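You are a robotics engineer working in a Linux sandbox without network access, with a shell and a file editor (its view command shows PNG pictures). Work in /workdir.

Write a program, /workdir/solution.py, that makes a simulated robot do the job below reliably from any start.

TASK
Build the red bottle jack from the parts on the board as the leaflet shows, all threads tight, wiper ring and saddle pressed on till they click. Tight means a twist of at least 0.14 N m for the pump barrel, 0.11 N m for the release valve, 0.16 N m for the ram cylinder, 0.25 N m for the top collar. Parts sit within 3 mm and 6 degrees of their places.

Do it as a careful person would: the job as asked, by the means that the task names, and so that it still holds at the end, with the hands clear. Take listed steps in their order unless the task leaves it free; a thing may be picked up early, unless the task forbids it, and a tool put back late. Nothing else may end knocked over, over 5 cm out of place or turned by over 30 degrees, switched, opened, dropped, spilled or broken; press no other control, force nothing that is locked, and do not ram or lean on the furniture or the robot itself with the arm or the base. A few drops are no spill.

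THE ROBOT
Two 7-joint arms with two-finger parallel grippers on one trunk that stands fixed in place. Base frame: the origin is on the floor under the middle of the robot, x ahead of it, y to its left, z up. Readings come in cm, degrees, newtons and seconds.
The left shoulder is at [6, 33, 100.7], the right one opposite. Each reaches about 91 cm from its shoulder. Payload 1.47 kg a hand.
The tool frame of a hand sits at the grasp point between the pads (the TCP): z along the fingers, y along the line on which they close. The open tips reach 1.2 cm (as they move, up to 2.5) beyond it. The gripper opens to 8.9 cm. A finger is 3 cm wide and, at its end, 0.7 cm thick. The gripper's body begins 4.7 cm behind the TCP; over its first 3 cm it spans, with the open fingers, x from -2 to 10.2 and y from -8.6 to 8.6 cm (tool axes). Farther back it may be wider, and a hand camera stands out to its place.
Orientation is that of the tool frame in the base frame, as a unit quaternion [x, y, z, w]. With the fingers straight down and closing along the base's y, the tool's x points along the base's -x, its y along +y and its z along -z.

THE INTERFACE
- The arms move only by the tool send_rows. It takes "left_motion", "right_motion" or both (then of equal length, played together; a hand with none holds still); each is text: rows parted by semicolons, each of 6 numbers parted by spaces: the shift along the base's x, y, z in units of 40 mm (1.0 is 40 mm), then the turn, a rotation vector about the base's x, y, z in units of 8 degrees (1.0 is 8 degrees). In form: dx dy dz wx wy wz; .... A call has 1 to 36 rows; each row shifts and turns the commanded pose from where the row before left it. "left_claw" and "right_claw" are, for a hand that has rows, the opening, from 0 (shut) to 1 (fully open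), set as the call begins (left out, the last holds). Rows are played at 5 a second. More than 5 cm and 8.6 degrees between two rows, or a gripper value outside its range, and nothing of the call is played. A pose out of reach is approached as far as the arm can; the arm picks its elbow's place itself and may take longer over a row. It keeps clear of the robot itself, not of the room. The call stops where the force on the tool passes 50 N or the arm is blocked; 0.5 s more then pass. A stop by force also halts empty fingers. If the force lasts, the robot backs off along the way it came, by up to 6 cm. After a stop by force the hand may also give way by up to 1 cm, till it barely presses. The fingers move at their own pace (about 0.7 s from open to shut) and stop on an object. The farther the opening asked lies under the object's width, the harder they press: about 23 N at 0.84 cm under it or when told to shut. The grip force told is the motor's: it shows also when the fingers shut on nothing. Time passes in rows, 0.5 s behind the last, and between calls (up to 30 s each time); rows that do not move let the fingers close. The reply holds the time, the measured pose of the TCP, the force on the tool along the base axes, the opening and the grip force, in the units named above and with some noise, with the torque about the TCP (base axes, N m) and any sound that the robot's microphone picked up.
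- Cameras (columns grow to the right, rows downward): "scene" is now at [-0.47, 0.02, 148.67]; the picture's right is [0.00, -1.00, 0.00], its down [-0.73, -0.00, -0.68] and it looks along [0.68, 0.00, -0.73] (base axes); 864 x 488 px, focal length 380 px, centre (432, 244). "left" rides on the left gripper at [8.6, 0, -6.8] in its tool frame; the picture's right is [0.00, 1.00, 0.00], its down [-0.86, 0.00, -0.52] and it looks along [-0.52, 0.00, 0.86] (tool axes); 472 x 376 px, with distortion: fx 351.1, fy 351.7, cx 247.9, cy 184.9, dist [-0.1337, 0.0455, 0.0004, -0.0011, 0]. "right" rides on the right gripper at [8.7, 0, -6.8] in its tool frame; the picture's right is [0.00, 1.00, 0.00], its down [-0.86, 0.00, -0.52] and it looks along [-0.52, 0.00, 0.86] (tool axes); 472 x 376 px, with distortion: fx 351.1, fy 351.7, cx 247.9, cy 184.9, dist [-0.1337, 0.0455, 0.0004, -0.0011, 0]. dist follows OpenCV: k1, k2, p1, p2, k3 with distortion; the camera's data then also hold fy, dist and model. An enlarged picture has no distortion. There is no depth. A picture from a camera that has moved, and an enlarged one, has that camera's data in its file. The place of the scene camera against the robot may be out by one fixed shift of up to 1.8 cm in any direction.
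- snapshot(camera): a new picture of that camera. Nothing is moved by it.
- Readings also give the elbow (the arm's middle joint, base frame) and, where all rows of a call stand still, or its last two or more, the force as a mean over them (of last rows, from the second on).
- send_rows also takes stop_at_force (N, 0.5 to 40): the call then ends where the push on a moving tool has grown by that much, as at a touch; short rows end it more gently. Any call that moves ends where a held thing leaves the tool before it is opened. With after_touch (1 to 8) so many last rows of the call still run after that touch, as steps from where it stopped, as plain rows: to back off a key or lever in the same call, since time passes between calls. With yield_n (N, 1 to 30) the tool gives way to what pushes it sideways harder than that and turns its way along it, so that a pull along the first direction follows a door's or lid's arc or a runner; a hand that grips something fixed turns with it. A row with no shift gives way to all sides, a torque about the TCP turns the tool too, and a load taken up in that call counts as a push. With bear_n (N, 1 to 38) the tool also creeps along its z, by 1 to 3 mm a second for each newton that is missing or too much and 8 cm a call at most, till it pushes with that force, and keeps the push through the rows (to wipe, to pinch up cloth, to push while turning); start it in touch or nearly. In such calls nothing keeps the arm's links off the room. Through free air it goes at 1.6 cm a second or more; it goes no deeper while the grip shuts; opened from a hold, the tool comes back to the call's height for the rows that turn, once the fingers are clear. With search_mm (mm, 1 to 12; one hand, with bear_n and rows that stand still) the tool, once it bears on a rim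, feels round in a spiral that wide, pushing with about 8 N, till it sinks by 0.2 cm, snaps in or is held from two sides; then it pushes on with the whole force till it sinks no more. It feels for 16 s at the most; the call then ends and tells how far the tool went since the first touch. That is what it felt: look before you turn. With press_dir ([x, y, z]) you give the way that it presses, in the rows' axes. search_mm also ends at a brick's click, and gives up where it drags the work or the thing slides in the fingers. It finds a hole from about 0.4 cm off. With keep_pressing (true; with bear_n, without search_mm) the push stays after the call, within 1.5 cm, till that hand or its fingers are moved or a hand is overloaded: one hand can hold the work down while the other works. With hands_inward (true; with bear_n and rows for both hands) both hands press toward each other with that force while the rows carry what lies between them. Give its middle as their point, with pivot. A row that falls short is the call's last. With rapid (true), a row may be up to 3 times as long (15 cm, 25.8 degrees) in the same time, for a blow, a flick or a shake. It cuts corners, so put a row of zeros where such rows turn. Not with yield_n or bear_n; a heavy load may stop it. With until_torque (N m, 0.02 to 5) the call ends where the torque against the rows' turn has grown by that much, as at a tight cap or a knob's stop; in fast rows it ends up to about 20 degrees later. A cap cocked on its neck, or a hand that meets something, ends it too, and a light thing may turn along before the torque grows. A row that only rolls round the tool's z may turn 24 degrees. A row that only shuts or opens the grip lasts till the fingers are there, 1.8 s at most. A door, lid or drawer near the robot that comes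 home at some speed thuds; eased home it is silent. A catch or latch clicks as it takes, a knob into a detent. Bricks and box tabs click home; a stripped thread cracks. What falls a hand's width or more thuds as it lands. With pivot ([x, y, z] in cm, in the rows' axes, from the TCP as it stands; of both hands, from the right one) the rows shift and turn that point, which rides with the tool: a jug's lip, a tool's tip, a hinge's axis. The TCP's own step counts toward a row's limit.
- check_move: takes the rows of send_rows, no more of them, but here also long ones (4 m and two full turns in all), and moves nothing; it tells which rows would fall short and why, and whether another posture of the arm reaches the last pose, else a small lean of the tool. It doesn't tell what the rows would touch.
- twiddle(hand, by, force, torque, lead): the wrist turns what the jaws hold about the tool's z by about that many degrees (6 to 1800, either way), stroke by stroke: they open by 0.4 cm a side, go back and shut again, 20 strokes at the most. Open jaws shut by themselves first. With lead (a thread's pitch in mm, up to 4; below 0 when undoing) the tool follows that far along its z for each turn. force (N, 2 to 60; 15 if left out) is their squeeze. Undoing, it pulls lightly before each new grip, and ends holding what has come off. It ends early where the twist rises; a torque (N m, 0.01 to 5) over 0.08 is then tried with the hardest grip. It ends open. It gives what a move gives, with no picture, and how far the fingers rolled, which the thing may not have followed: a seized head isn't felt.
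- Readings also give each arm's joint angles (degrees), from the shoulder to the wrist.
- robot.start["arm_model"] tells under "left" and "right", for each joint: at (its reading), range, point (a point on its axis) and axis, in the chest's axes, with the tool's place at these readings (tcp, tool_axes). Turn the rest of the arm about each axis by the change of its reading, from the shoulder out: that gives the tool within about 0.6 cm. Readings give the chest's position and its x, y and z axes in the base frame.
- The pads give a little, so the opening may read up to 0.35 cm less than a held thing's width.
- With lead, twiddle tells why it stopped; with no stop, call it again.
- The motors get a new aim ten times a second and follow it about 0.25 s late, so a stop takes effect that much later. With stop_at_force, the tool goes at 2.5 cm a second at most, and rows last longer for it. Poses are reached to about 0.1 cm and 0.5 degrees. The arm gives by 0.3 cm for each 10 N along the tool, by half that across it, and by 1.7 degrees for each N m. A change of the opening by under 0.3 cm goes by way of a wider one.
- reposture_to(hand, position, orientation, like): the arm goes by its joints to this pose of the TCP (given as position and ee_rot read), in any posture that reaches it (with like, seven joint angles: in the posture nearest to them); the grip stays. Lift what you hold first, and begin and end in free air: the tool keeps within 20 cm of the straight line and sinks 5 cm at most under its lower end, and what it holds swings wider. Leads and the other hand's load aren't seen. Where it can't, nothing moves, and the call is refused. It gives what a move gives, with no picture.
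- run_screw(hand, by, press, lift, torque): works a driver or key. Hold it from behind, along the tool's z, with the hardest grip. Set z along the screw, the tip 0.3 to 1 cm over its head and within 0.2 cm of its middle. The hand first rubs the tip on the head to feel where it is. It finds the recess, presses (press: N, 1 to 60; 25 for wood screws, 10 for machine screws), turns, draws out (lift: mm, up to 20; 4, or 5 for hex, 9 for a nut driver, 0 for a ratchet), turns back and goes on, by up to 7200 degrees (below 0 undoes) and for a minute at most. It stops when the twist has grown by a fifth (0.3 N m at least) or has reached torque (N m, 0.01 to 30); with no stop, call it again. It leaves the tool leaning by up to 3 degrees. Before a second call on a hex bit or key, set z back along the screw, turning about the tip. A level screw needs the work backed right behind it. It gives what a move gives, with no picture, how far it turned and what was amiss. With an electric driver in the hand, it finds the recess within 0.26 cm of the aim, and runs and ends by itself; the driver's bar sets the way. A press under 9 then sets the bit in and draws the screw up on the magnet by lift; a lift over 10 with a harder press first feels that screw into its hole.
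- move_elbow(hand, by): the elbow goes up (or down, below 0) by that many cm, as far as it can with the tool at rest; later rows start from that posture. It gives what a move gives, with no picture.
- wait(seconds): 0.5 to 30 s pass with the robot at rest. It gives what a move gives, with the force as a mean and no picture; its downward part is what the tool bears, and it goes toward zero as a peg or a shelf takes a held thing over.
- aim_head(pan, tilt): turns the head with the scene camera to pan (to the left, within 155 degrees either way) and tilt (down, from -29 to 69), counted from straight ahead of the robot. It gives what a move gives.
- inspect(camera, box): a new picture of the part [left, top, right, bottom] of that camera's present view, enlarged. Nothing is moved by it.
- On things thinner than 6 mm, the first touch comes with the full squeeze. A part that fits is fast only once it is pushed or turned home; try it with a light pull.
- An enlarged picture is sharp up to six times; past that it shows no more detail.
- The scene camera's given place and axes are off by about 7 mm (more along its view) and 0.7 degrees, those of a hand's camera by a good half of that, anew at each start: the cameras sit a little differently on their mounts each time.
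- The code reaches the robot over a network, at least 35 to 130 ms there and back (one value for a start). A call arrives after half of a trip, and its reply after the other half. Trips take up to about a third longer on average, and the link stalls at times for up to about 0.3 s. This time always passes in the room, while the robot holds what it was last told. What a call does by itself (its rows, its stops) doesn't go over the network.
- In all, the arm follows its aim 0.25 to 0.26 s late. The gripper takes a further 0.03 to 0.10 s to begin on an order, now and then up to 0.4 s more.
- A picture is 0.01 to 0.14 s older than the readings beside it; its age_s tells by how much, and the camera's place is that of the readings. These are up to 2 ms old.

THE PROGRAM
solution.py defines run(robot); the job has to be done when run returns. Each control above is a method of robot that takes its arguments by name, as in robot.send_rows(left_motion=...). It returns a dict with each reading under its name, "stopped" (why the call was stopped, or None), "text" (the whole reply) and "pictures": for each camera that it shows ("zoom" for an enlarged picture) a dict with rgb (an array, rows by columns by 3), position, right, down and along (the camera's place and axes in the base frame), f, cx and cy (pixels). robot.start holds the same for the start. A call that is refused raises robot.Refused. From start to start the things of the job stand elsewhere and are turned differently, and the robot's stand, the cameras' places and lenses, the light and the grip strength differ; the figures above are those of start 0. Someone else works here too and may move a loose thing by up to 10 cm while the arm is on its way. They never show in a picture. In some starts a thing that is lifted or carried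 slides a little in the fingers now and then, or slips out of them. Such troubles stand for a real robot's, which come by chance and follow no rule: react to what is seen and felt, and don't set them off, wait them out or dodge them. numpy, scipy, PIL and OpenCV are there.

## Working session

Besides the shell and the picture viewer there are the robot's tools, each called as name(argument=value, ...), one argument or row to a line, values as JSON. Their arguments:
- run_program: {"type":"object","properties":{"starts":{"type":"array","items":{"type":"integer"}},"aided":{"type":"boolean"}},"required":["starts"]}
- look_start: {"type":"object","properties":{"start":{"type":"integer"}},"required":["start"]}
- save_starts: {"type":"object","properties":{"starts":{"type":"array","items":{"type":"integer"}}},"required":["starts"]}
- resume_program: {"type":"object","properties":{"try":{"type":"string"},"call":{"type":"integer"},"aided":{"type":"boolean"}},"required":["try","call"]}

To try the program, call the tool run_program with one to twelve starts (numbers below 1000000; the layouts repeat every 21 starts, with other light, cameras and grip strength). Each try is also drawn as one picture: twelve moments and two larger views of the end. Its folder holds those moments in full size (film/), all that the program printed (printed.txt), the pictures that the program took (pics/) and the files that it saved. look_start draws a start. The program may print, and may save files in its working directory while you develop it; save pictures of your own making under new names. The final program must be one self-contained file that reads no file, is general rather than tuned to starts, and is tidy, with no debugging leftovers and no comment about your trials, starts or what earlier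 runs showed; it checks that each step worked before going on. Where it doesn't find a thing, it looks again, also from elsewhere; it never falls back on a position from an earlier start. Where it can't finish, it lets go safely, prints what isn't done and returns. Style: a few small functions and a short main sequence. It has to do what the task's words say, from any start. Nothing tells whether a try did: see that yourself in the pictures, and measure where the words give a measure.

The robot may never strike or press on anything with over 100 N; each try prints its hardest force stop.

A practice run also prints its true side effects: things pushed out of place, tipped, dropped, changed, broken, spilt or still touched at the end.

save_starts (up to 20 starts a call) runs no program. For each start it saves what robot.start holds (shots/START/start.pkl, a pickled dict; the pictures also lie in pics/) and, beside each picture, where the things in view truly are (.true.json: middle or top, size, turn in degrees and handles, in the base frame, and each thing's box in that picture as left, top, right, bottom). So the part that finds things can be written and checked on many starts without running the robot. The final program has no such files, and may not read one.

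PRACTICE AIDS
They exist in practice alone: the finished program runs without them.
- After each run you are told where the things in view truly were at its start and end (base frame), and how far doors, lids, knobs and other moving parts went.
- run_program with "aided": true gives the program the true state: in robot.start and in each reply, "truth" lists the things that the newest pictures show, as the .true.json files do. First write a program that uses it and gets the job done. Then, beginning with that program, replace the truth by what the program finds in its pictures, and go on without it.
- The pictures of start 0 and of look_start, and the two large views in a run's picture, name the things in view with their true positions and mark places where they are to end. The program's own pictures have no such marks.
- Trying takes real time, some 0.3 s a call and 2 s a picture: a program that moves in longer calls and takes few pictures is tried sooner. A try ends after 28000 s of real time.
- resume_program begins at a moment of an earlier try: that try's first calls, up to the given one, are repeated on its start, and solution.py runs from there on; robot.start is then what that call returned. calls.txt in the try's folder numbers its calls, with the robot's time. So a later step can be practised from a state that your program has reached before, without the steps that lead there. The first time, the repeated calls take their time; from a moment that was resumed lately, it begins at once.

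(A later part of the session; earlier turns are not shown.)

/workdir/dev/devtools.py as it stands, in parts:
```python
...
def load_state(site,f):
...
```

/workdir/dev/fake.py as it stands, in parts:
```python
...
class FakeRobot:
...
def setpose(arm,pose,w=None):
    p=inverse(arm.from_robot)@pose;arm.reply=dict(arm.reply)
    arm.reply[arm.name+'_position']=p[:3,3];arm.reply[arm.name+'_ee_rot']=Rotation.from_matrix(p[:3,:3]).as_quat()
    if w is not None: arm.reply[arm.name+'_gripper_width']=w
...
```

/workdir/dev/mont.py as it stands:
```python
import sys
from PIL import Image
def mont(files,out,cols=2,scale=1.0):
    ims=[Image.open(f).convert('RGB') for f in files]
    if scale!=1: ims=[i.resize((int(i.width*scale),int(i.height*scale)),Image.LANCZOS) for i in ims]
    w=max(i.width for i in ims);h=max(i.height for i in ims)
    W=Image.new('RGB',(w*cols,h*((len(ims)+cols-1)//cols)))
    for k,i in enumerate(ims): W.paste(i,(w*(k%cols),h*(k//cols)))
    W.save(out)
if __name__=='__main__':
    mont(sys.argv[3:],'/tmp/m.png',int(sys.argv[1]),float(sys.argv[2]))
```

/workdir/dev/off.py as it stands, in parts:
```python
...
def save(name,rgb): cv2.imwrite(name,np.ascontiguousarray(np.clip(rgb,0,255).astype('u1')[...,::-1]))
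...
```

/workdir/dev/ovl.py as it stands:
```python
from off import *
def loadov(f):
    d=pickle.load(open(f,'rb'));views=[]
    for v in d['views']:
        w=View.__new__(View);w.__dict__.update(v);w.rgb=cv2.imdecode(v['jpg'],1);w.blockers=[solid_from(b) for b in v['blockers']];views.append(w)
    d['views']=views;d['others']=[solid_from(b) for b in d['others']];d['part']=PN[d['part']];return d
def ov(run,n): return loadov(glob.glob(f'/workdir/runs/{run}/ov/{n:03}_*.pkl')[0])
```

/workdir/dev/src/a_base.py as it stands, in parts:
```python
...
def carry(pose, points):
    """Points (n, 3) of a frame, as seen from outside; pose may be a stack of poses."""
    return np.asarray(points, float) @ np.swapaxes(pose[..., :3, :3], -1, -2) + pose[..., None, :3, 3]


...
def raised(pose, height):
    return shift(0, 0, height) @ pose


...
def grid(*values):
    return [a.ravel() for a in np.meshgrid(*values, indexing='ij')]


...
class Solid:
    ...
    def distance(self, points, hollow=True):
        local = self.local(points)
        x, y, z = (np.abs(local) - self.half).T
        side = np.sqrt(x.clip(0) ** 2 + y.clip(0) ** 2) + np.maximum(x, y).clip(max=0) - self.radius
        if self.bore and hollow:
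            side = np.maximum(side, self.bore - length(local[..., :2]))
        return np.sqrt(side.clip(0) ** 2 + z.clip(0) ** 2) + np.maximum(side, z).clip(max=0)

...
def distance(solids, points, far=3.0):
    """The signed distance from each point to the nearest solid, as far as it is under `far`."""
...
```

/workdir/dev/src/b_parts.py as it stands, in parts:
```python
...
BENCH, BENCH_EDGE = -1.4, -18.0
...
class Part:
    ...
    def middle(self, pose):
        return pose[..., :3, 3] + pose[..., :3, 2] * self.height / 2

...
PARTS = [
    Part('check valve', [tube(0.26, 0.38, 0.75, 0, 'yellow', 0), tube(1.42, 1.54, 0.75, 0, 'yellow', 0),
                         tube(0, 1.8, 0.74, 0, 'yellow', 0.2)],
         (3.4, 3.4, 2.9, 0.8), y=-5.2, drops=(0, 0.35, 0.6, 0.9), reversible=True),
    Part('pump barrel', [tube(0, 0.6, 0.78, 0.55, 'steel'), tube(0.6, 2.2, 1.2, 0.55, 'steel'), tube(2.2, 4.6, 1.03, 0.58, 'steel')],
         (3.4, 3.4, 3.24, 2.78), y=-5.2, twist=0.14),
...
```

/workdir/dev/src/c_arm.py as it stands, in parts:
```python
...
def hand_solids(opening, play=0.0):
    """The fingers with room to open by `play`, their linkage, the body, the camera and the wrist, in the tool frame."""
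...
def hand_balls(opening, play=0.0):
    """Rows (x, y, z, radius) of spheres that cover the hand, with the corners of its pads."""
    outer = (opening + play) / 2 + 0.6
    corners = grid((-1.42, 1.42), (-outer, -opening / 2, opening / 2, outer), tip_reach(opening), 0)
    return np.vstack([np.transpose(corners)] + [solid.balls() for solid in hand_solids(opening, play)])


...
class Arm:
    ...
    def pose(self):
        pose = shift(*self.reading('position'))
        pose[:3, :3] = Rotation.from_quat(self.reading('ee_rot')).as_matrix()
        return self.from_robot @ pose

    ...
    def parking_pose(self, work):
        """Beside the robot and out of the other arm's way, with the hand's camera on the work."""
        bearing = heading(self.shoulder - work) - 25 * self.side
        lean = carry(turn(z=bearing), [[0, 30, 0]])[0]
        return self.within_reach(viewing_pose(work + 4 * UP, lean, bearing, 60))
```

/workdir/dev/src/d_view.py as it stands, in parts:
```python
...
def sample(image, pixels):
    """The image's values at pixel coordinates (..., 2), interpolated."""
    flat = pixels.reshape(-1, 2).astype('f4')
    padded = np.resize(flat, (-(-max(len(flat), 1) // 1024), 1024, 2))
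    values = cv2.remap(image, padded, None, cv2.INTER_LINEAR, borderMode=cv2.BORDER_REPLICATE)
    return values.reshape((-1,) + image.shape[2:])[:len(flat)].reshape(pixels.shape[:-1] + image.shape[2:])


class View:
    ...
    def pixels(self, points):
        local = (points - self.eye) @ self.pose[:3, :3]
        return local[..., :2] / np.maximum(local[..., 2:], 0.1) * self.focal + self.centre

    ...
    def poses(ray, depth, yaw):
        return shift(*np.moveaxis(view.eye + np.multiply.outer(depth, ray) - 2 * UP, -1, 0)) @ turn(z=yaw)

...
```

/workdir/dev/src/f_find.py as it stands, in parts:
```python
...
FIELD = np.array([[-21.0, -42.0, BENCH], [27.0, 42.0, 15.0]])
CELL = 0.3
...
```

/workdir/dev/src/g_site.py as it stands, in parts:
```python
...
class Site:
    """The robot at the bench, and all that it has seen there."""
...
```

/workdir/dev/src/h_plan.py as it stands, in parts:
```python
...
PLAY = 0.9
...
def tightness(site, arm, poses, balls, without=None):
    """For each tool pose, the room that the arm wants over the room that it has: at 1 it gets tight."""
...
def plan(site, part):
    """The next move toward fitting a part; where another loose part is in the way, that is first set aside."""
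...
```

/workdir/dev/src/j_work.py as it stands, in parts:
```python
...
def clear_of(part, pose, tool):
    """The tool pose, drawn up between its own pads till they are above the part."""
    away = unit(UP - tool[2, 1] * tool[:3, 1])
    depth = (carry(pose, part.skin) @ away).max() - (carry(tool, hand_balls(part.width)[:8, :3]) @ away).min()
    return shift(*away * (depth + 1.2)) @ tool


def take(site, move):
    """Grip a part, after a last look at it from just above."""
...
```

View /tmp/m.png

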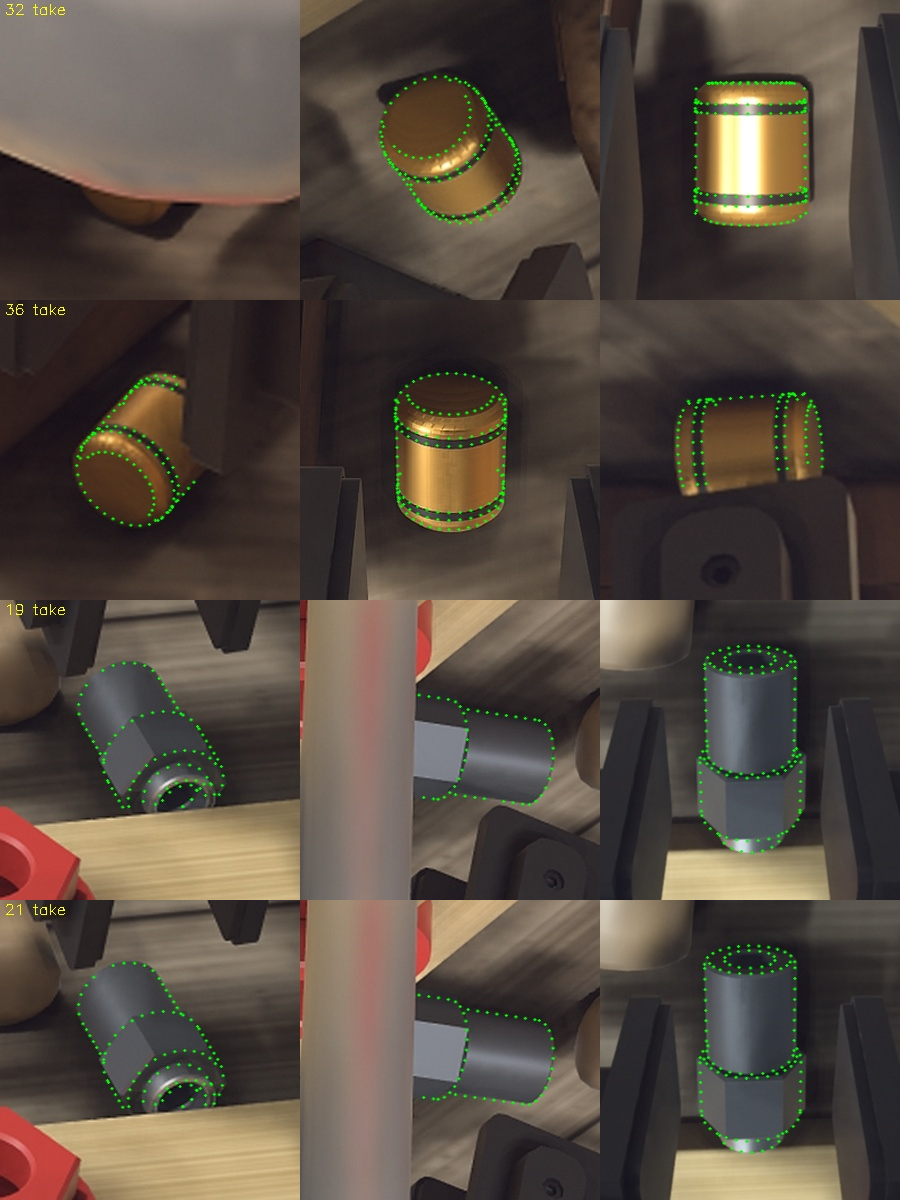

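```bash
cd /workdir/dev; cat > t.py <<'EOF'
from ovl import *
out=[]
for run,n in (('019_start24',43),('019_start24',51),('019_start24',54)):
    d=ov(run,n)
    for v in d['views']:
        print(n,v.camera,v.rgb.shape)
        im=v.rgb; s=450/max(im.shape[:2]); im=cv2.resize(im,None,fx=s,fy=s,interpolation=cv2.INTER_AREA)
        o=np.zeros((450,450,3),'u1'); o[:im.shape[0],:im.shape[1]]=im; out.append(o)
while len(out)%4: out.append(0*out[0])
cv2.imwrite('/tmp/m.png',np.vstack([np.hstack(out[i:i+4]) for i in range(0,len(out),4)])[...,::-1])
EOF
OMP_NUM_THREADS=1 python t.py
```

```text
43 scene (488, 864, 3)
43 left (376, 472, 3)
43 right (376, 472, 3)
43 left (376, 472, 3)
43 left (376, 472, 3)
43 left (376, 472, 3)
51 scene (488, 864, 3)
51 left (376, 472, 3)
51 right (376, 472, 3)
54 scene (488, 864, 3)
54 left (376, 472, 3)
54 right (376, 472, 3)
```

View /tmp/m.png

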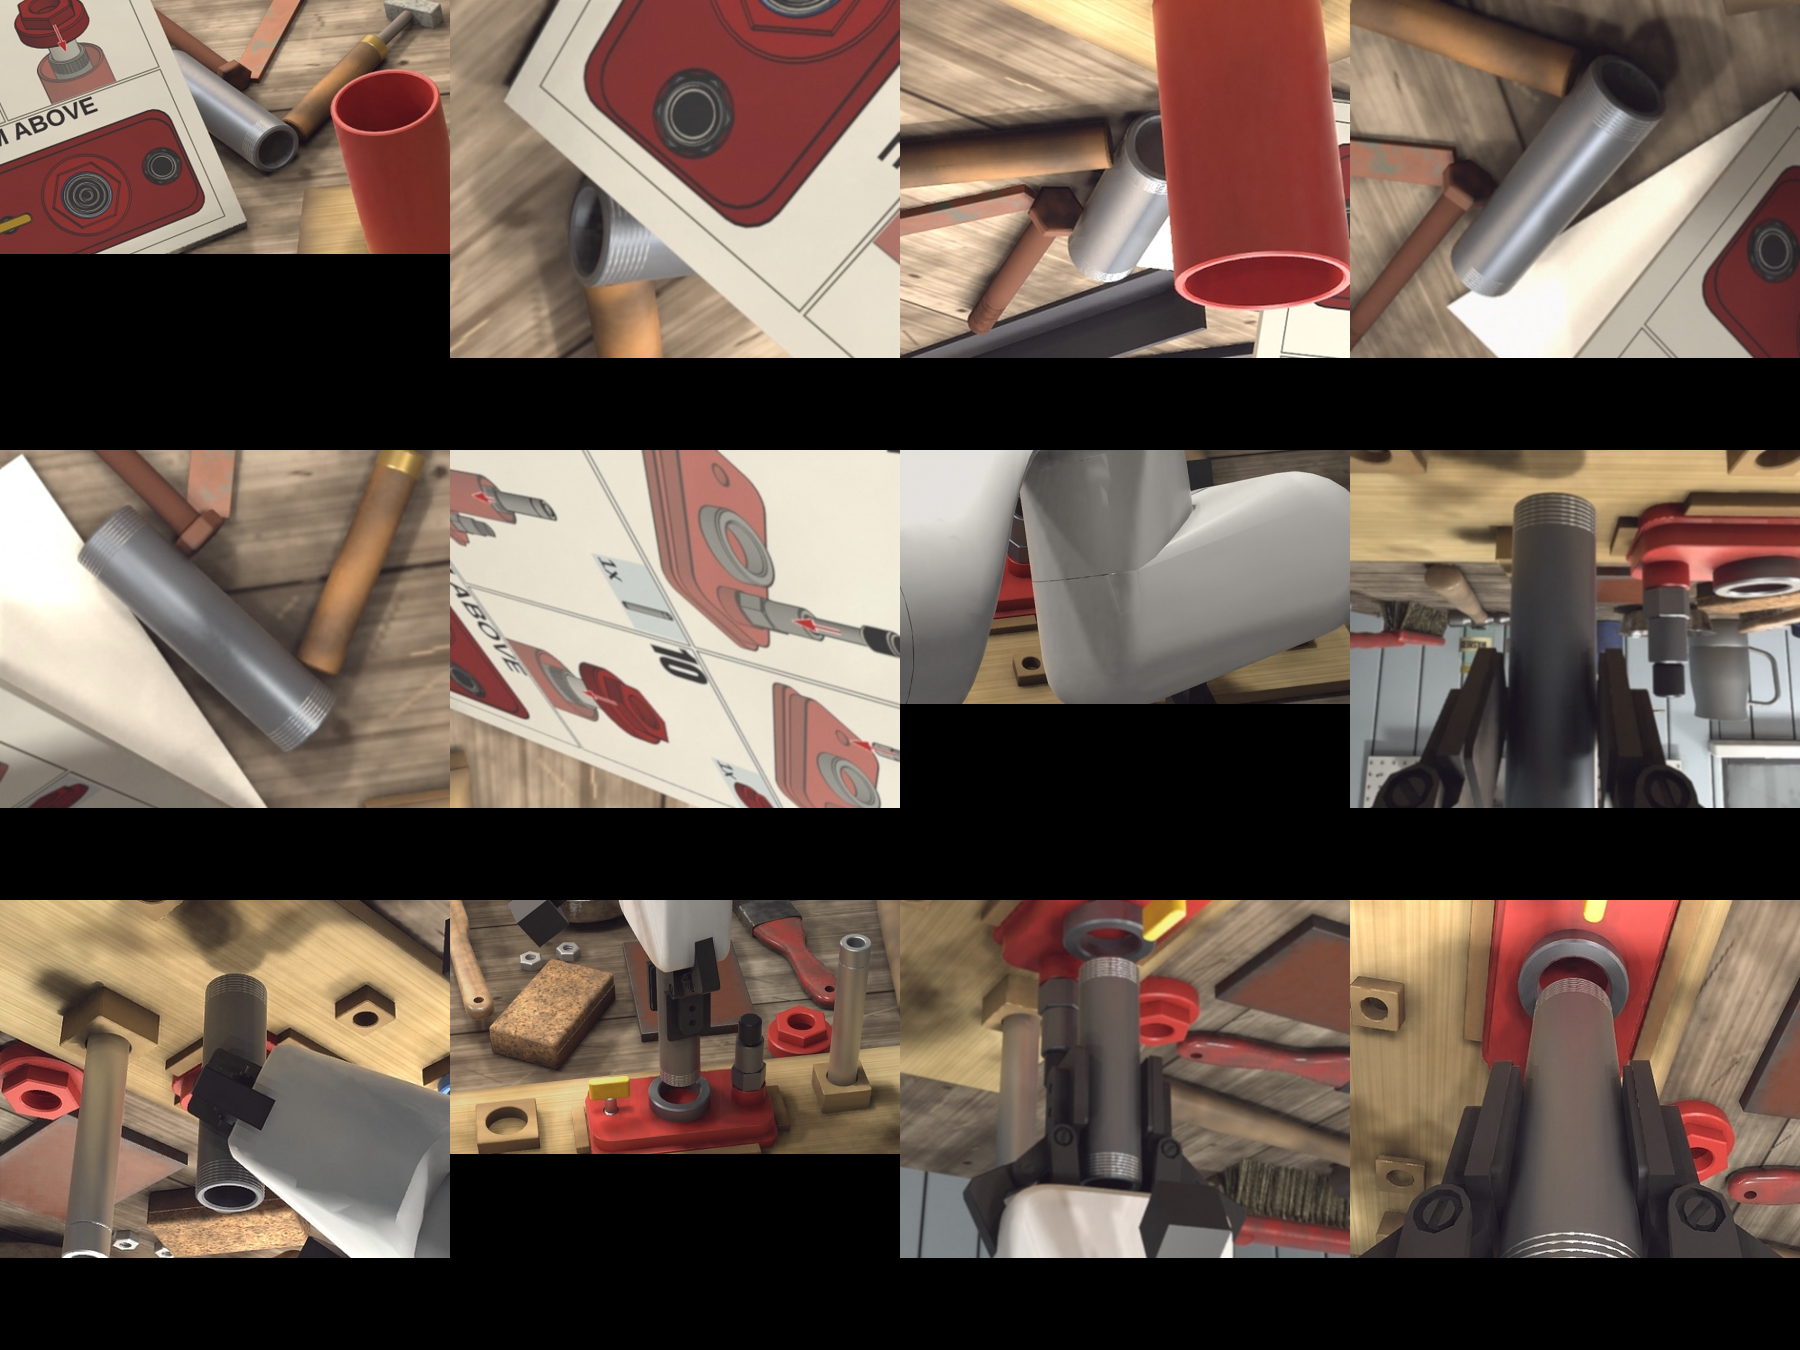

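```bash
cd /workdir/dev; grep -n "around" ../runs/019_start{23,26,34,37,39}/trace.txt | head -20 | cut -c1-120; cat > t.py <<'EOF'
from ovl import *
out=[]
for run,n in (('019_start34',18),('019_start34',26),('019_start34',28)):
    d=ov(run,n);print(d['part'].name)
    for v in d['views'][2:]:
        im=v.rgb; s=470/max(im.shape[:2]); im=cv2.resize(im,None,fx=s,fy=s,interpolation=cv2.INTER_AREA)
        o=np.zeros((380,470,3),'u1'); o[:im.shape[0],:im.shape[1]]=im; out.append(o)
while len(out)%4: out.append(0*out[0])
cv2.imwrite('/tmp/m.png',np.vstack([np.hstack(out[i:i+4]) for i in range(0,len(out),4)])[...,::-1])
EOF
OMP_NUM_THREADS=1 python t.py; ls /workdir/runs | head -30; ls /workdir/runs/001*/ /workdir/runs/002*/ | head -40
```

```text
../runs/019_start23/trace.txt:7: #3 around slrrr 1.19 tilt 16.83
../runs/019_start23/trace.txt:14: #10 around slrrrr 1.32 tilt 90.0
../runs/019_start23/trace.txt:27: #19 around slrrrr 1.31 tilt 90.0
../runs/019_start23/trace.txt:185: #67 around slrlll 0.68 tilt 0.0
../runs/019_start23/trace.txt:187: #69 around slrlll 0.32 tilt 180.0 ERR [ 12.83 28.41 -16.47] 0
../runs/019_start23/trace.txt:189: #71 around slrrr 0.09 tilt 90.0
../runs/019_start23/trace.txt:191: #73 around slrrr 0.41 tilt 0.0
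../runs/019_start23/trace.txt:194: #76 around slrrr 0.4 tilt 0.0
../runs/019_start23/trace.txt:196: #78 around slrrr 0.4 tilt 0.0
../runs/019_start23/trace.txt:198: #80 around slrlll 0.2 tilt 81.52 ERR [ 12.84 28.23 -16.5 ] 0
../runs/019_start23/trace.txt:200: #82 around slrlll 0.08 tilt 0.0
../runs/019_start23/trace.txt:203: #85 around slrrr 0.38 tilt 0.0
../runs/019_start23/trace.txt:205: #87 around slrlll 0.46 tilt 48.35
../runs/019_start23/trace.txt:207: #89 around slrlll 0.31 tilt 180.0 ERR [ 12.84 28.4 -16.52] 0
../runs/019_start23/trace.txt:209: #91 around slrrrr 0.31 tilt 0.0
../runs/019_start26/trace.txt:13: #9 around slrlll 1.31 tilt 90.0 ERR [ 0. 0.01 -0. ] 90
../runs/019_start26/trace.txt:59: #31 around slrlll 1.05 tilt 0.0
../runs/019_start26/trace.txt:61: #33 around slrrrr 1.08 tilt 85.27
../runs/019_start34/trace.txt:6: #2 around slrlll 1.37 tilt 90.0
../runs/019_start34/trace.txt:14: #10 around slrrrr 1.32 tilt 90.0
oil tank
check valve
saddle
003_start0
004_start0
005_start0
006_start11
007_start11
008_start11
009_start10
009_start18
009_start6
010_start0
010_start1
010_start10
010_start2
010_start3
010_start4
010_start5
010_start6
010_start7
010_start8
010_start9
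011_start11
011_start12
011_start13
011_start14
011_start15
011_start16
011_start17
011_start18
011_start19
011_start20ls: cannot access '/workdir/runs/001*/': No such file or directory
ls: cannot access '/workdir/runs/002*/': No such file or directory
```

View /tmp/m.png

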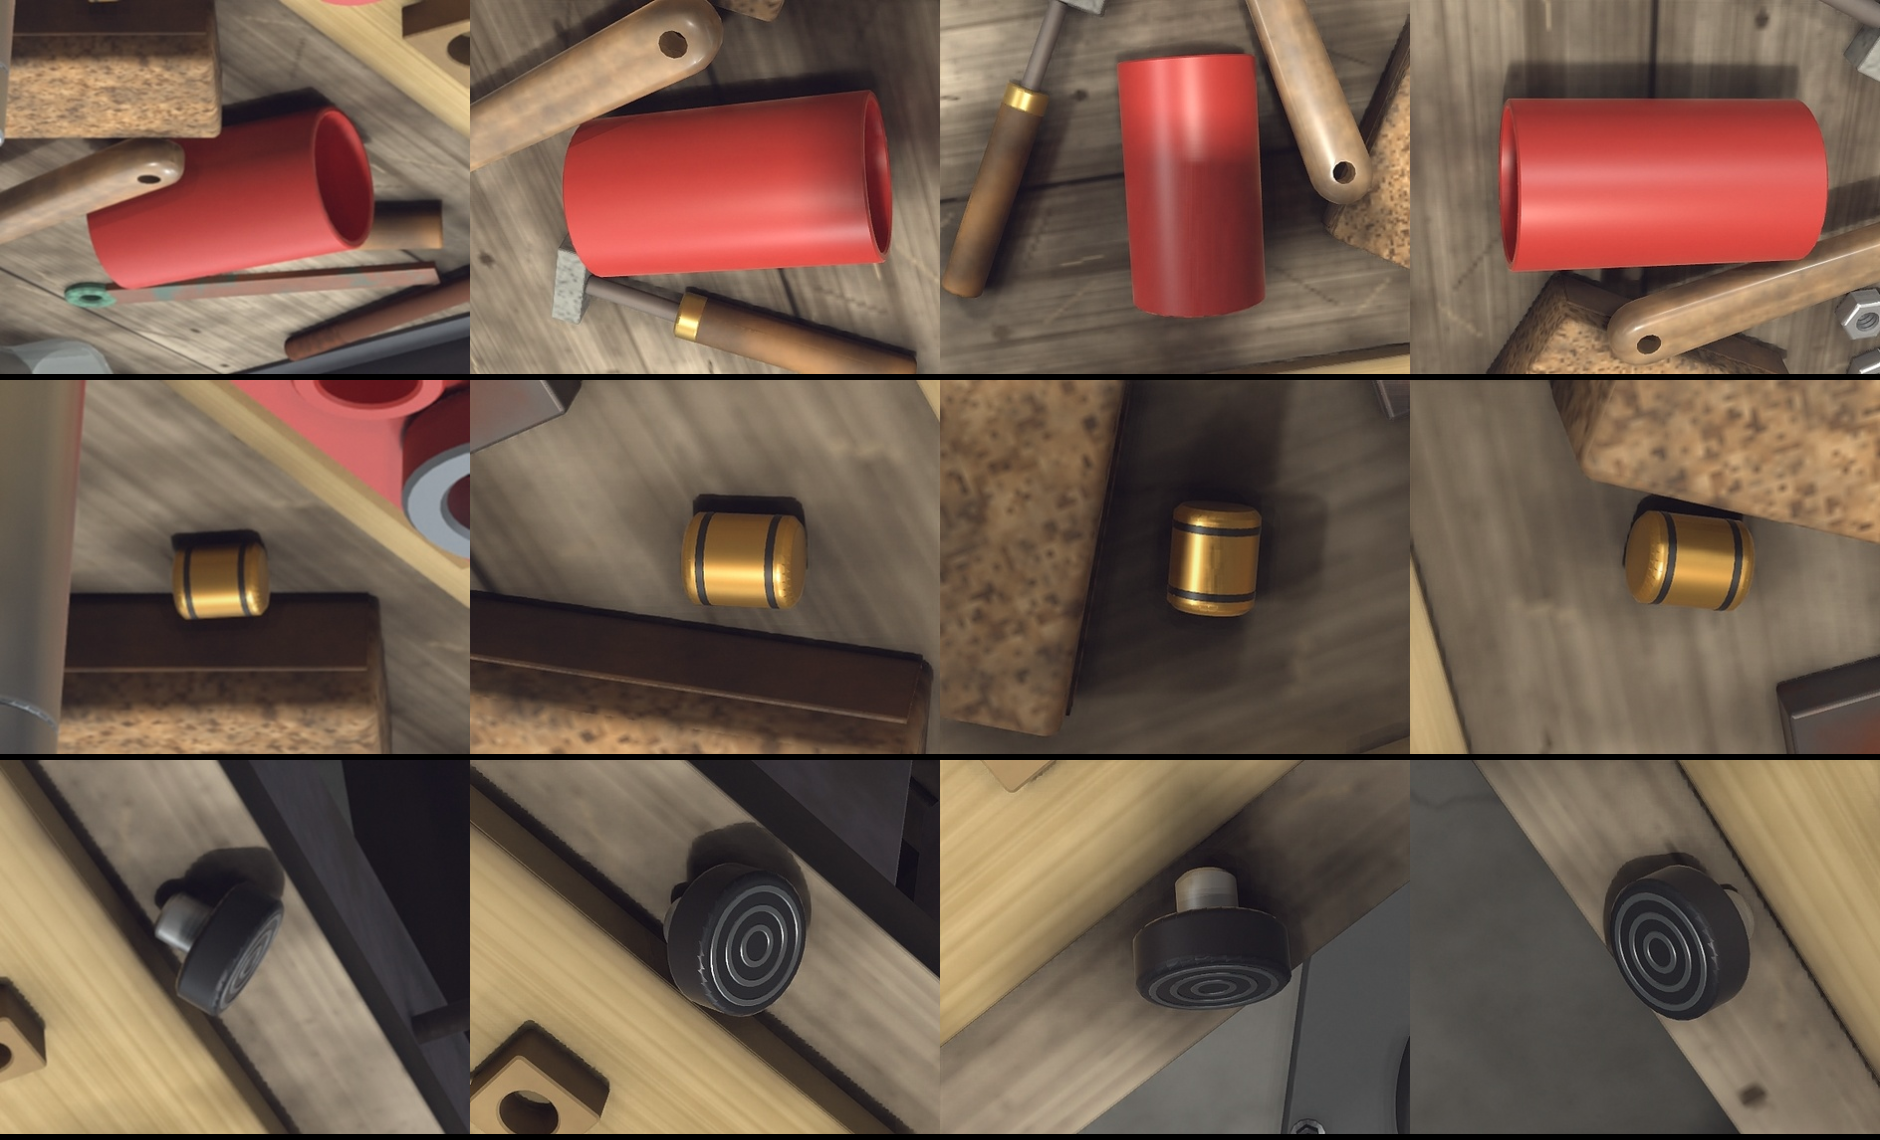

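```bash
cd /workdir/dev
sed -n '592,615p' ../runs/019_start24/log.txt | cut -c1-260; cat fake.py plantest.py off.py; grep leaflet ../runs/019_start*/trace.txt
```

```text
592 t754.0 inspect {'camera': 'scene', 'box': [282, 216, 346, 255]}  
593 t754.0 inspect {'camera': 'left', 'box': [384, 0, 472, 93]}  
594 t754.0 inspect {'camera': 'right', 'box': [294, 199, 345, 253]}  
595 t760.0 send_rows {'left_motion': '1r', 'left_claw': 0.4382022471910112} [[46.73, 25.14, 118.81], [-0.2, 0.6, 0.4], [0.03, -0.04, -0.01], 3.89, [56.7, -35.5, -40.2, 112.7, -2.1, 72.4, 136.9]] []
596 t760.0 check_move {'left_motion': '20r'}  ['every row is in reach']
597 t761.8 move_elbow {'hand': 'left', 'by': 25} [[46.77, 25.15, 118.78], [-0.3, 0.6, 0.1], [-0.01, 0.01, 0.01], 3.89, [18.0, -24.6, -15.8, 112.0, 19.4, 75.5, 119.5]] ['left hand out of reach, approached as far as the arm can: row 1']
598 t764.4 send_rows {'left_motion': '10r'} [[69.81, 24.22, 118.86], [0.8, 0.1, -0.1], [-0.02, 0.0, 0.0], 3.89, [22.6, 31.1, -11.3, 45.4, -17.7, 89.3, 89.1]] []
599 t766.3 send_rows {'left_motion': '10r'} [[73.39, 23.97, 110.45], [2.1, 0.1, -0.4], [-0.01, 0.1, 0.08], 4.0, [22.4, 40.5, -11.8, 44.1, -19.5, 86.1, 86.0]] ['stopped in row 7 (left hand): the force on the tool passed its limit at 72 N (the readings are from 
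600 t767.8 send_rows {'left_motion': '2r'} [[74.11, 23.84, 110.85], [0.2, -0.5, 0.5], [-0.01, 0.0, 0.06], 3.72, [23.6, 35.7, -12.3, 53.2, -21.7, 77.9, 89.5]] []
601 t770.1 send_rows {'left_motion': '9r', 'stop_at_force': 10} [[73.0, 24.06, 114.84], [-0.2, -0.1, -1.1], [0.01, 0.0, -0.03], 3.72, [23.5, 36.1, -12.5, 45.9, -21.0, 84.2, 86.7]] []
602 t770.1 check_move {'left_motion': '13r'}  ['every row is in reach']
603 t773.6 send_rows {'left_motion': '13r'} [[46.64, 25.41, 118.72], [-0.6, 0.5, -0.1], [0.02, 0.03, 0.05], 3.72, [16.0, -24.1, -14.7, 111.6, 20.0, 76.6, 118.9]] []
604 t774.8 send_rows {'left_motion': '1r', 'left_claw': 1.0} [[46.65, 25.4, 118.77], [-0.3, -0.5, -0.6], [-0.01, 0.0, -0.02], 8.87, [16.0, -24.0, -14.7, 111.4, 20.0, 76.7, 118.9]] []
605 t774.8 inspect {'camera': 'scene', 'box': [282, 216, 346, 255]}  
606 t774.8 inspect {'camera': 'left', 'box': [385, 0, 472, 98]}  
607 t774.8 inspect {'camera': 'right', 'box': [294, 199, 345, 253]}  
608 t780.2 send_rows {'left_motion': '1r', 'left_claw': 0.4382022471910112} [[46.65, 25.4, 118.77], [1.1, 0.4, 0.0], [0.0, 0.0, -0.02], 3.86, [16.0, -24.0, -14.7, 111.4, 20.0, 76.7, 118.9]] []
609 t780.2 check_move {'left_motion': '15r'}  ['every row is in reach']
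610 t782.7 send_rows {'left_motion': '8r'} [[60.96, 22.82, 104.89], [0.3, 0.4, 0.1], [-0.02, -0.06, -0.02], 3.86, [18.8, 3.5, -10.0, 104.2, 5.5, 57.0, 100.1]] []
611 t785.1 send_rows {'left_motion': '7r'} [[73.06, 20.65, 92.88], [-2.3, 0.0, 1.0], [0.04, 0.01, 0.03], 4.08, [21.7, 35.4, -10.1, 78.8, -10.2, 54.6, 90.5]] []
612 t785.9 send_rows {'left_motion': '1r'} [[73.07, 20.62, 92.89], [-2.4, 0.3, 1.4], [0.05, 0.0, 0.04], 4.08, [21.7, 35.4, -10.0, 78.7, -10.2, 54.6, 90.5]] []
613 t785.9 inspect {'camera': 'scene', 'box': [282, 216, 346, 255]}  
614 t785.9 inspect {'camera': 'left', 'box': [163, 0, 329, 353]}  
615 t785.9 inspect {'camera': 'right', 'box': [295, 199, 345, 253]}  
from off import *
class FakeRobot:
    def __init__(s,n): s.start=pickle.load(open(f'/workdir/shots/{n}/start.pkl','rb'))
def setpose(arm,pose,w=None):
    p=inverse(arm.from_robot)@pose;arm.reply=dict(arm.reply)
    arm.reply[arm.name+'_position']=p[:3,3];arm.reply[arm.name+'_ee_rot']=Rotation.from_matrix(p[:3,:3]).as_quat()
    if w is not None: arm.reply[arm.name+'_gripper_width']=w
def true_poses(s,site):
    G=pickle.load(open(f'/workdir/dev/data/g{s}.pkl','rb'))[0];TR=pickle.load(open(f'/workdir/dev/data/s{s}.pkl','rb'))[2];T=inverse(true_board(s))
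    for p in PARTS:
        t=TR[p.name];c=carry(T,[t['centre']])[0];g=G[p.name];tilt=t['tilt']
        if p.reversible and tilt>135: tilt=180-tilt
        site.poses[p]=shift(*c)@turn(*unit(lean_to(g[:3,2]))*tilt)@turn(z=90*(not p.round))@shift(0,0,-p.height/2)
def fake_site(s):
    site=Site(FakeRobot(s));site.from_robot=inverse(true_board(s))
    for a in site.arms: a.from_robot=site.from_robot;setpose(a,a.parking_pose(np.zeros(3)))
    true_poses(s,site);f=f'/workdir/dev/data/c{s}.pkl'
    if not os.path.exists(f):
        views=load(s)[0][1:]
        q,L=best((fit(LEAFLET,shift(x,y),views,[],(2,2,1,.5,.3,.2),1,LEVEL) for x in(-4,-1) for y in range(50,61,3)))
        site.leaflet=[q.at(L) for q in LEAFLET];site.map_clutter(views);pickle.dump((L,site.heights,site.clutter.astype('f2'),None),open(f,'wb'))
    L,site.heights,c,_=pickle.load(open(f,'rb'));site.clutter=c.astype('f4');site.leaflet=[q.at(L) for q in LEAFLET]
    return site
if __name__=='__main__':
    for s in map(int,sys.argv[1:]): fake_site(s)
from fake import *
AB=dict(zip([p.name for p in PARTS],'chk bar plu rel cyl sea tan ram col wip sad'.split()))
for s in map(int,sys.argv[1:]):
    site=fake_site(s);t0=time.time();line=f'{s:2}'
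    for p in PARTS[:int(os.environ.get('N',11))]:
        line+=f' |{AB[p.name]}'
        for k in range(5):
            try: m=plan(site,p)
            except Trouble: line+=' XX(%.1f %.1f)'%plan.last[:2];break
            pitch=int(round(np.degrees(np.arctan2(-m.grip[0,2],-m.grip[2,2]))))
            line+=f' {"" if m.part is p else AB[m.part.name].upper()}{m.arm.name[0]}{pitch}:{m.cost:.1f}'+('@%.1f'%m.goal[2,3] if p is PARTS[0] and m.final else '')+('(%.1f %.1f)'%plan.last[:2] if m.cost>8 else '')
            site.poses[m.part]=m.goal
            if m.final:break
        site.poses[p]=site.seat(p,p.heights.seated);site.fitted.append(p)
    print(line,round(time.time()-t0),flush=True)
import sys,os,glob
for f in sorted(glob.glob('/workdir/dev/src/*.py')): exec(compile(open(f).read(),f,'exec'))
BASES={0:(57,4),5:(57,4),1:(62,-1),17:(62,-1),2:(62,9),7:(62,9),3:(67,-11),4:(67,-11),16:(67,-11),6:(67,-1),8:(62,-6),9:(67,4),12:(67,4),19:(67,4),10:(62,4),13:(62,4),15:(62,4),11:(57,-1),14:(62,-11),20:(67,9),18:(48.08,53.74)}
def true_board(s): return shift(*BASES[s%21],87.4)@turn(z=45*(s%21==18))
def load(s,true=True):
    B,log,TR=pickle.load(open(f'/workdir/dev/data/s{s}.pkl','rb'))
    views=[View(c,p) for c,p in log]
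    for v in views:v.pose=inverse(B)@v.given
    f=f'/workdir/dev/data/m{s}.pkl'
    if not os.path.exists(f): pickle.dump(calibrate(views),open(f,'wb'))
    M=pickle.load(open(f,'rb'));T=true_board(s)
    for v in views:v.pose=inverse(T if true else B)@v.given@M[v.camera]
    C=np.eye(4);C[:3]=np.transpose([[0,1,0],[-.8561,0,-.5168],LENS_AXIS,LENS])
    for v in views:
        if v.camera!='scene': v.blockers=[q.at(inverse(T if true else B)@v.given@inverse(C)) for q in hand_solids(8.89)[:8]]
    P=carry(np.eye(4) if true else inverse(B)@T,np.transpose(grid(np.arange(-12,6,1.5),np.arange(-27,28,1.5),[0.])))
    for cam in M:
        c=np.median(np.vstack([np.log(sample(v.rgb,v.pixels(P[v.shows(P)])).astype('f4')+12) for v in views if v.camera==cam]),0)
        for v in views:
            if v.camera==cam:v.board_colour=c
    truth={n:(carry(inverse(T),[t['centre']])[0],t.get('tilt'),t.get('yaw')) for n,t in TR.items() if 'centre' in t}
    return views,truth,inverse(B)@T
def save(name,rgb): cv2.imwrite(name,np.ascontiguousarray(np.clip(rgb,0,255).astype('u1')[...,::-1]))
def draw(views,items,half,n=7,size=230,others=(),c=None):
    c=carry(items[0][1],[np.mean([p.pose[:3,3] for p in items[0][0]],0)])[0] if c is None else c;out=[]
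    for v in views:
        q=v.pixels(c);k=half*v.focal[0]/length(v.eye-c)
        if v.shows(c[None])[0] or len(views)<=n:
            M=np.array([[2*k/size,0,q[0]-k],[0,2*k/size,q[1]-k]]);im=cv2.warpAffine(v.rgb,M,(size,size),flags=cv2.INTER_CUBIC|cv2.WARP_INVERSE_MAP)
            for (pieces,pose),col in zip(items,itertools.cycle([(0,255,0),(255,0,255),(0,255,255)])):
                P,_=visible_edges(pieces,pose,v,others,half/12)
                for u in (v.pixels(carry(pose,P))-q+k)*size/2/k: cv2.circle(im,tuple(int(x) for x in (u*8).clip(-1e5,1e5)),6,col,-1,cv2.LINE_AA,3)
            out.append(im)
    return np.hstack((out+[np.zeros((size,size,3),'u1')]*n)[:n])
PN={p.name:p for p in PARTS}
if __name__=='__main__':
    for s in map(int,sys.argv[1:]): load(s)
../runs/019_start23/trace.txt:leaflet 0.62 [-2.67 52.95]
../runs/019_start24/trace.txt:leaflet 0.63 [-4.12 55.03]
../runs/019_start26/trace.txt:leaflet 0.6 [-1.27 55.52]
../runs/019_start34/trace.txt:leaflet 0.47 [-4.32 56.82]
../runs/019_start37/trace.txt:leaflet 0.63 [-3.14 57.25]
../runs/019_start39/trace.txt:leaflet 0.6 [-2.9 51.79]
```

```bash
cd /workdir/dev; cat >> fake.py <<'EOF'
def run_site(run,k):
    s=int(run.split('start')[1])%21;site=Site(FakeRobot(s));load_state(site,f'/workdir/runs/{run}/state{k}.pkl')
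    site.poses={p:q for p,q in site.poses.items() if q is not None}
    for a in site.arms: setpose(a,a.parking_pose(np.zeros(3)))
    return site
def pitch(m): return int(round(np.degrees(np.arctan2(-m.grip[0,2],-m.grip[2,2]))))
EOF
cat > t.py <<'EOF'
from fake import *
site=run_site('019_start24',4);p=PARTS[4]
print(site.poses[p],[ (s.pose[:3,3],s.half) for s in site.leaflet])
m=plan(site,p);tool=m.start@m.grip;print(m.cost,pitch(m),tool,m.arm.pose)
setpose(m.arm,m.arm.pose,3.9)
g=clear_of(p,m.start,tool)
b=hand_balls(3.9)
for h in (0,2,4,6,10,15):
    q=raised(tool,h);print(h,(distance(site.leaflet,carry(q,b[:,:3]),9)-b[:,3]).min(),tightness(site,m.arm,q[None],b,p))
print(g[:3,3])
EOF
OMP_NUM_THREADS=1 python t.py; python mont.py 3 0.55 ../runs/019_start24/film/*{0,3,4}.* | head; ls ../runs/019_start24/film/
```

```text
[[-0.07  0.94 -0.35  9.93]
 [ 0.03 -0.34 -0.94 39.44]
 [-1.   -0.07  0.    0.1 ]
 [ 0.    0.    0.    1.  ]] [(array([-4.12, 55.03, -1.25]), array([ 9.6 , 21.  ,  0.15])), (array([-6.5 , 55.06, 11.75]), array([ 0.2, 21. , 15. ]))]
4.3073446821191395 60 [[ 0.21  0.92  0.33  7.7 ]
 [ 0.85 -0.34  0.41 34.61]
 [ 0.49  0.19 -0.85  2.33]
 [ 0.    0.    0.    1.  ]] [[ -0.42   0.87   0.24 -20.27]
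 [  0.76   0.49  -0.44  36.37]
 [ -0.5    0.    -0.87  31.42]
 [  0.     0.     0.     1.  ]]
0 -0.33999999999999997 [0.73]
2 1.6600000000000001 [0.58]
4 2.5999999999999996 [0.57]
6 1.5999999999999996 [0.57]
10 1.2000000000000002 [0.57]
15 -1.6 [595.5]
[ 7.13 34.82  5.55]
00_0s.png
01_1225s.png
02_1793s.png
03_2014s.png
04_2208s.png
05_2297s.png
06_2457s.png
07_2531s.png
08_2585s.png
09_2621s.png
10_2667s.png
11_2716s.pngTraceback (most recent call last):
  File "/workdir/dev/mont.py", line 11, in <module>
    mont(sys.argv[3:],'/tmp/m.png',int(sys.argv[1]),float(sys.argv[2]))
    ~~~~^^^^^^^^^^^^^^^^^^^^^^^^^^^^^^^^^^^^^^^^^^^^^^^^^^^^^^^^^^^^^^^
  File "/workdir/dev/mont.py", line 4, in mont
    ims=[Image.open(f).convert('RGB') for f in files]
         ~~~~~~~~~~^^^
    fp = builtins.open(filename, "rb")
FileNotFoundError: [Errno 2] No such file or directory: '../runs/019_start24/film/*0.*'
```

View /tmp/m.png

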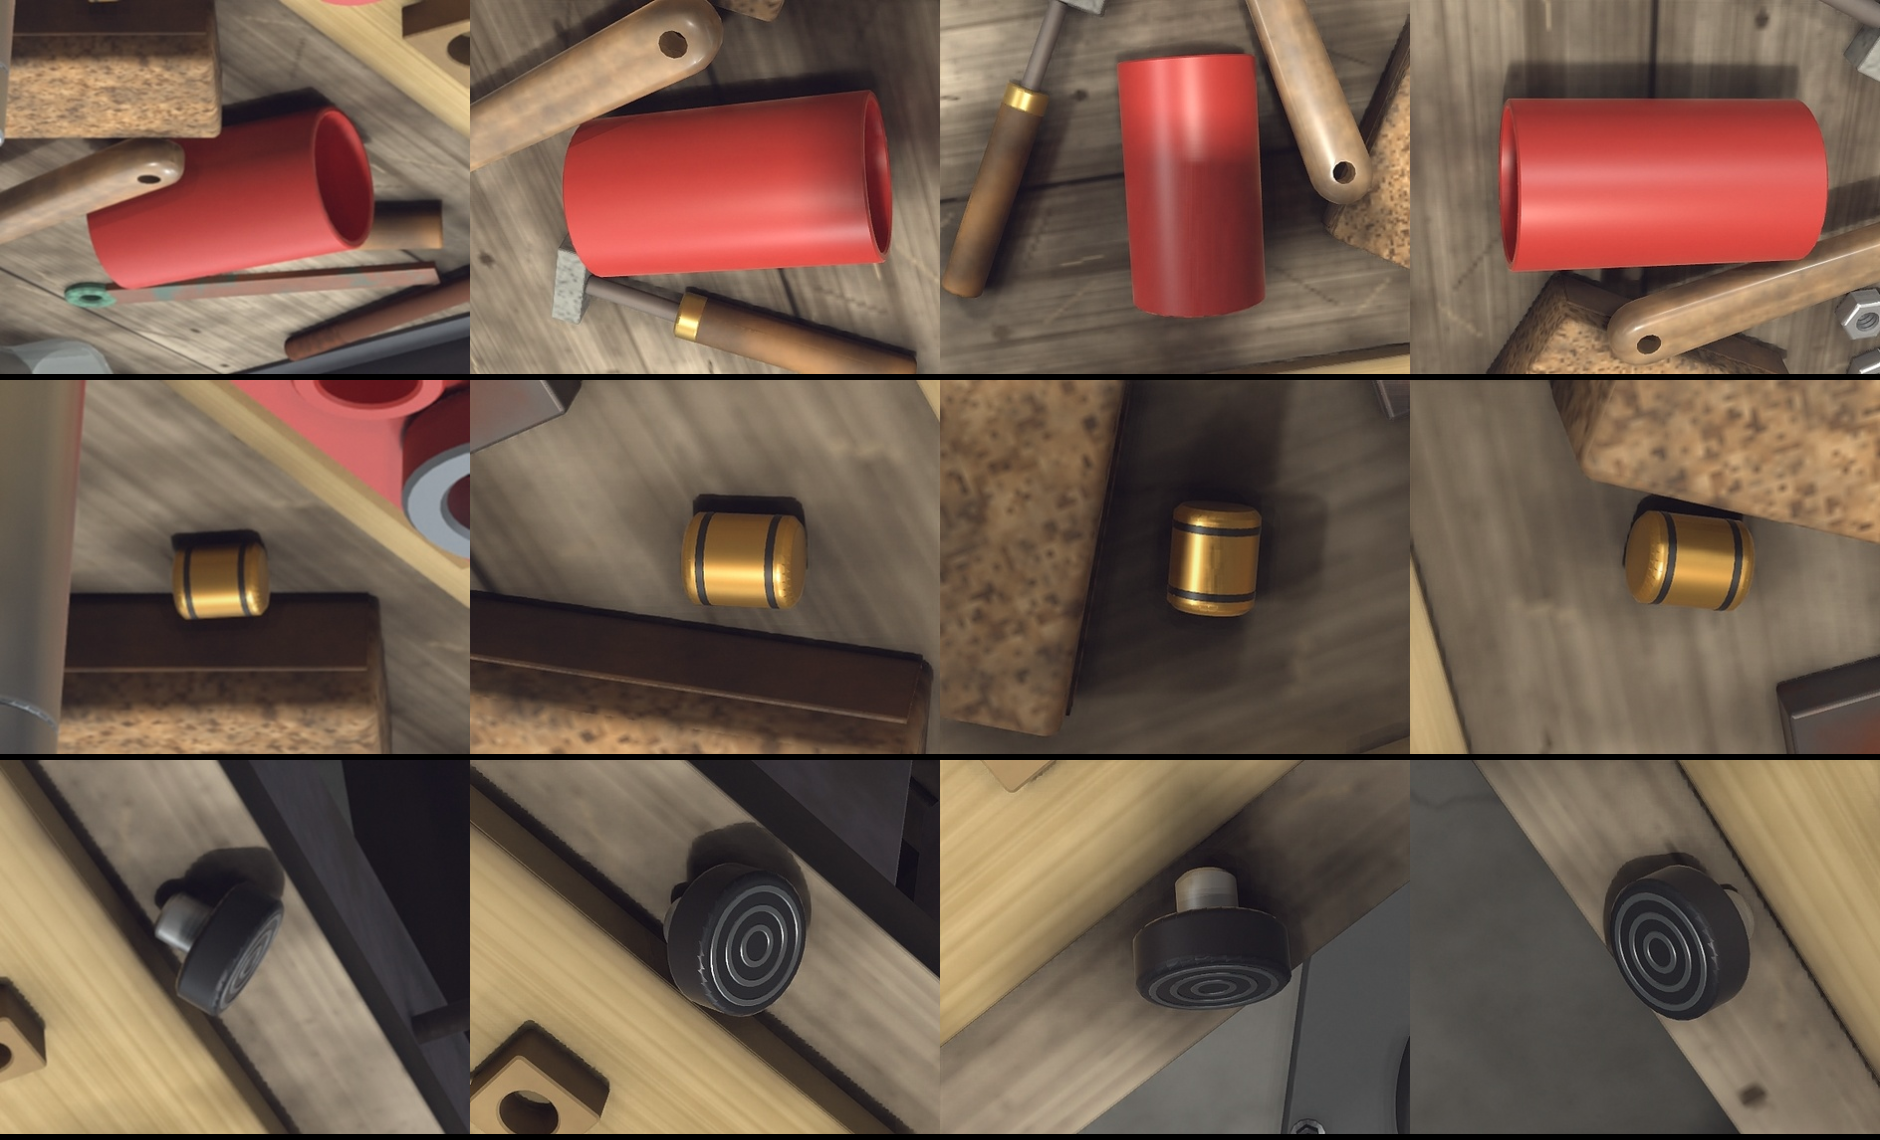

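```bash
cd /workdir/dev; cat > cl.py <<'EOF'
from fake import *
from ovl import *
def topview(site,c,R=7,k=30,tool=None,w=3,views=None):
    x,y=np.meshgrid(np.arange(R,-R,-1/k),np.arange(R,-R,-1/k),indexing='ij')
    H=BENCH+CELL*(site.clutter<0).sum(2)
    h=ndimage.map_coordinates(H,[(x+c[0]-FIELD[0,0])/CELL,(y+c[1]-FIELD[0,1])/CELL],order=0,cval=BENCH)
    im=cv2.applyColorMap(((h-BENCH)/5*255).clip(0,255).astype('u1'),cv2.COLORMAP_TURBO)[...,::-1].copy()
    ims=[im]
    for v in views or []: ims.append(sample(v.rgb,v.pixels(np.dstack([x+c[0],y+c[1],0*x+c[2]]))))
    for im in ims:
        if tool is not None:
            for s in hand_solids(w,PLAY)[:10]:
                if s.pose[2,3]>-1.5:
                    P=carry(tool@s.pose,np.transpose(grid(*[(-1,1)]*3))*s.size)
                    cv2.polylines(im,[cv2.convexHull(np.c_[(R-(P[:,1]-c[1]))*k,(R-(P[:,0]-c[0]))*k].astype('i4'))],True,(255,255,255),1)
    return np.hstack(ims)
EOF
cat > t.py <<'EOF'
from cl import *
out=[]
for run,k in (('019_start37',1),('019_start34',0),('019_start23',0)):
    site=run_site(run,k);p=PARTS[k];c=p.middle(site.poses[p])
    d=[d for d in map(loadov,sorted(glob.glob(f'/workdir/runs/{run}/ov/0[01]*around.pkl'))) if d['part'] is p][0]
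    t=[d for d in map(loadov,sorted(glob.glob(f'/workdir/runs/{run}/ov/0[012]*take.pkl'))) if d['part'] is p][0]
    tool=min([a[0] for a in t['arms']],key=lambda q:q[2,3])
    out.append(topview(site,c,tool=tool,w=p.width,views=d['views'][-3:]))
save('/tmp/m.png',np.vstack(out))
EOF
OMP_NUM_THREADS=1 python t.py
```

```text
(no output)
```

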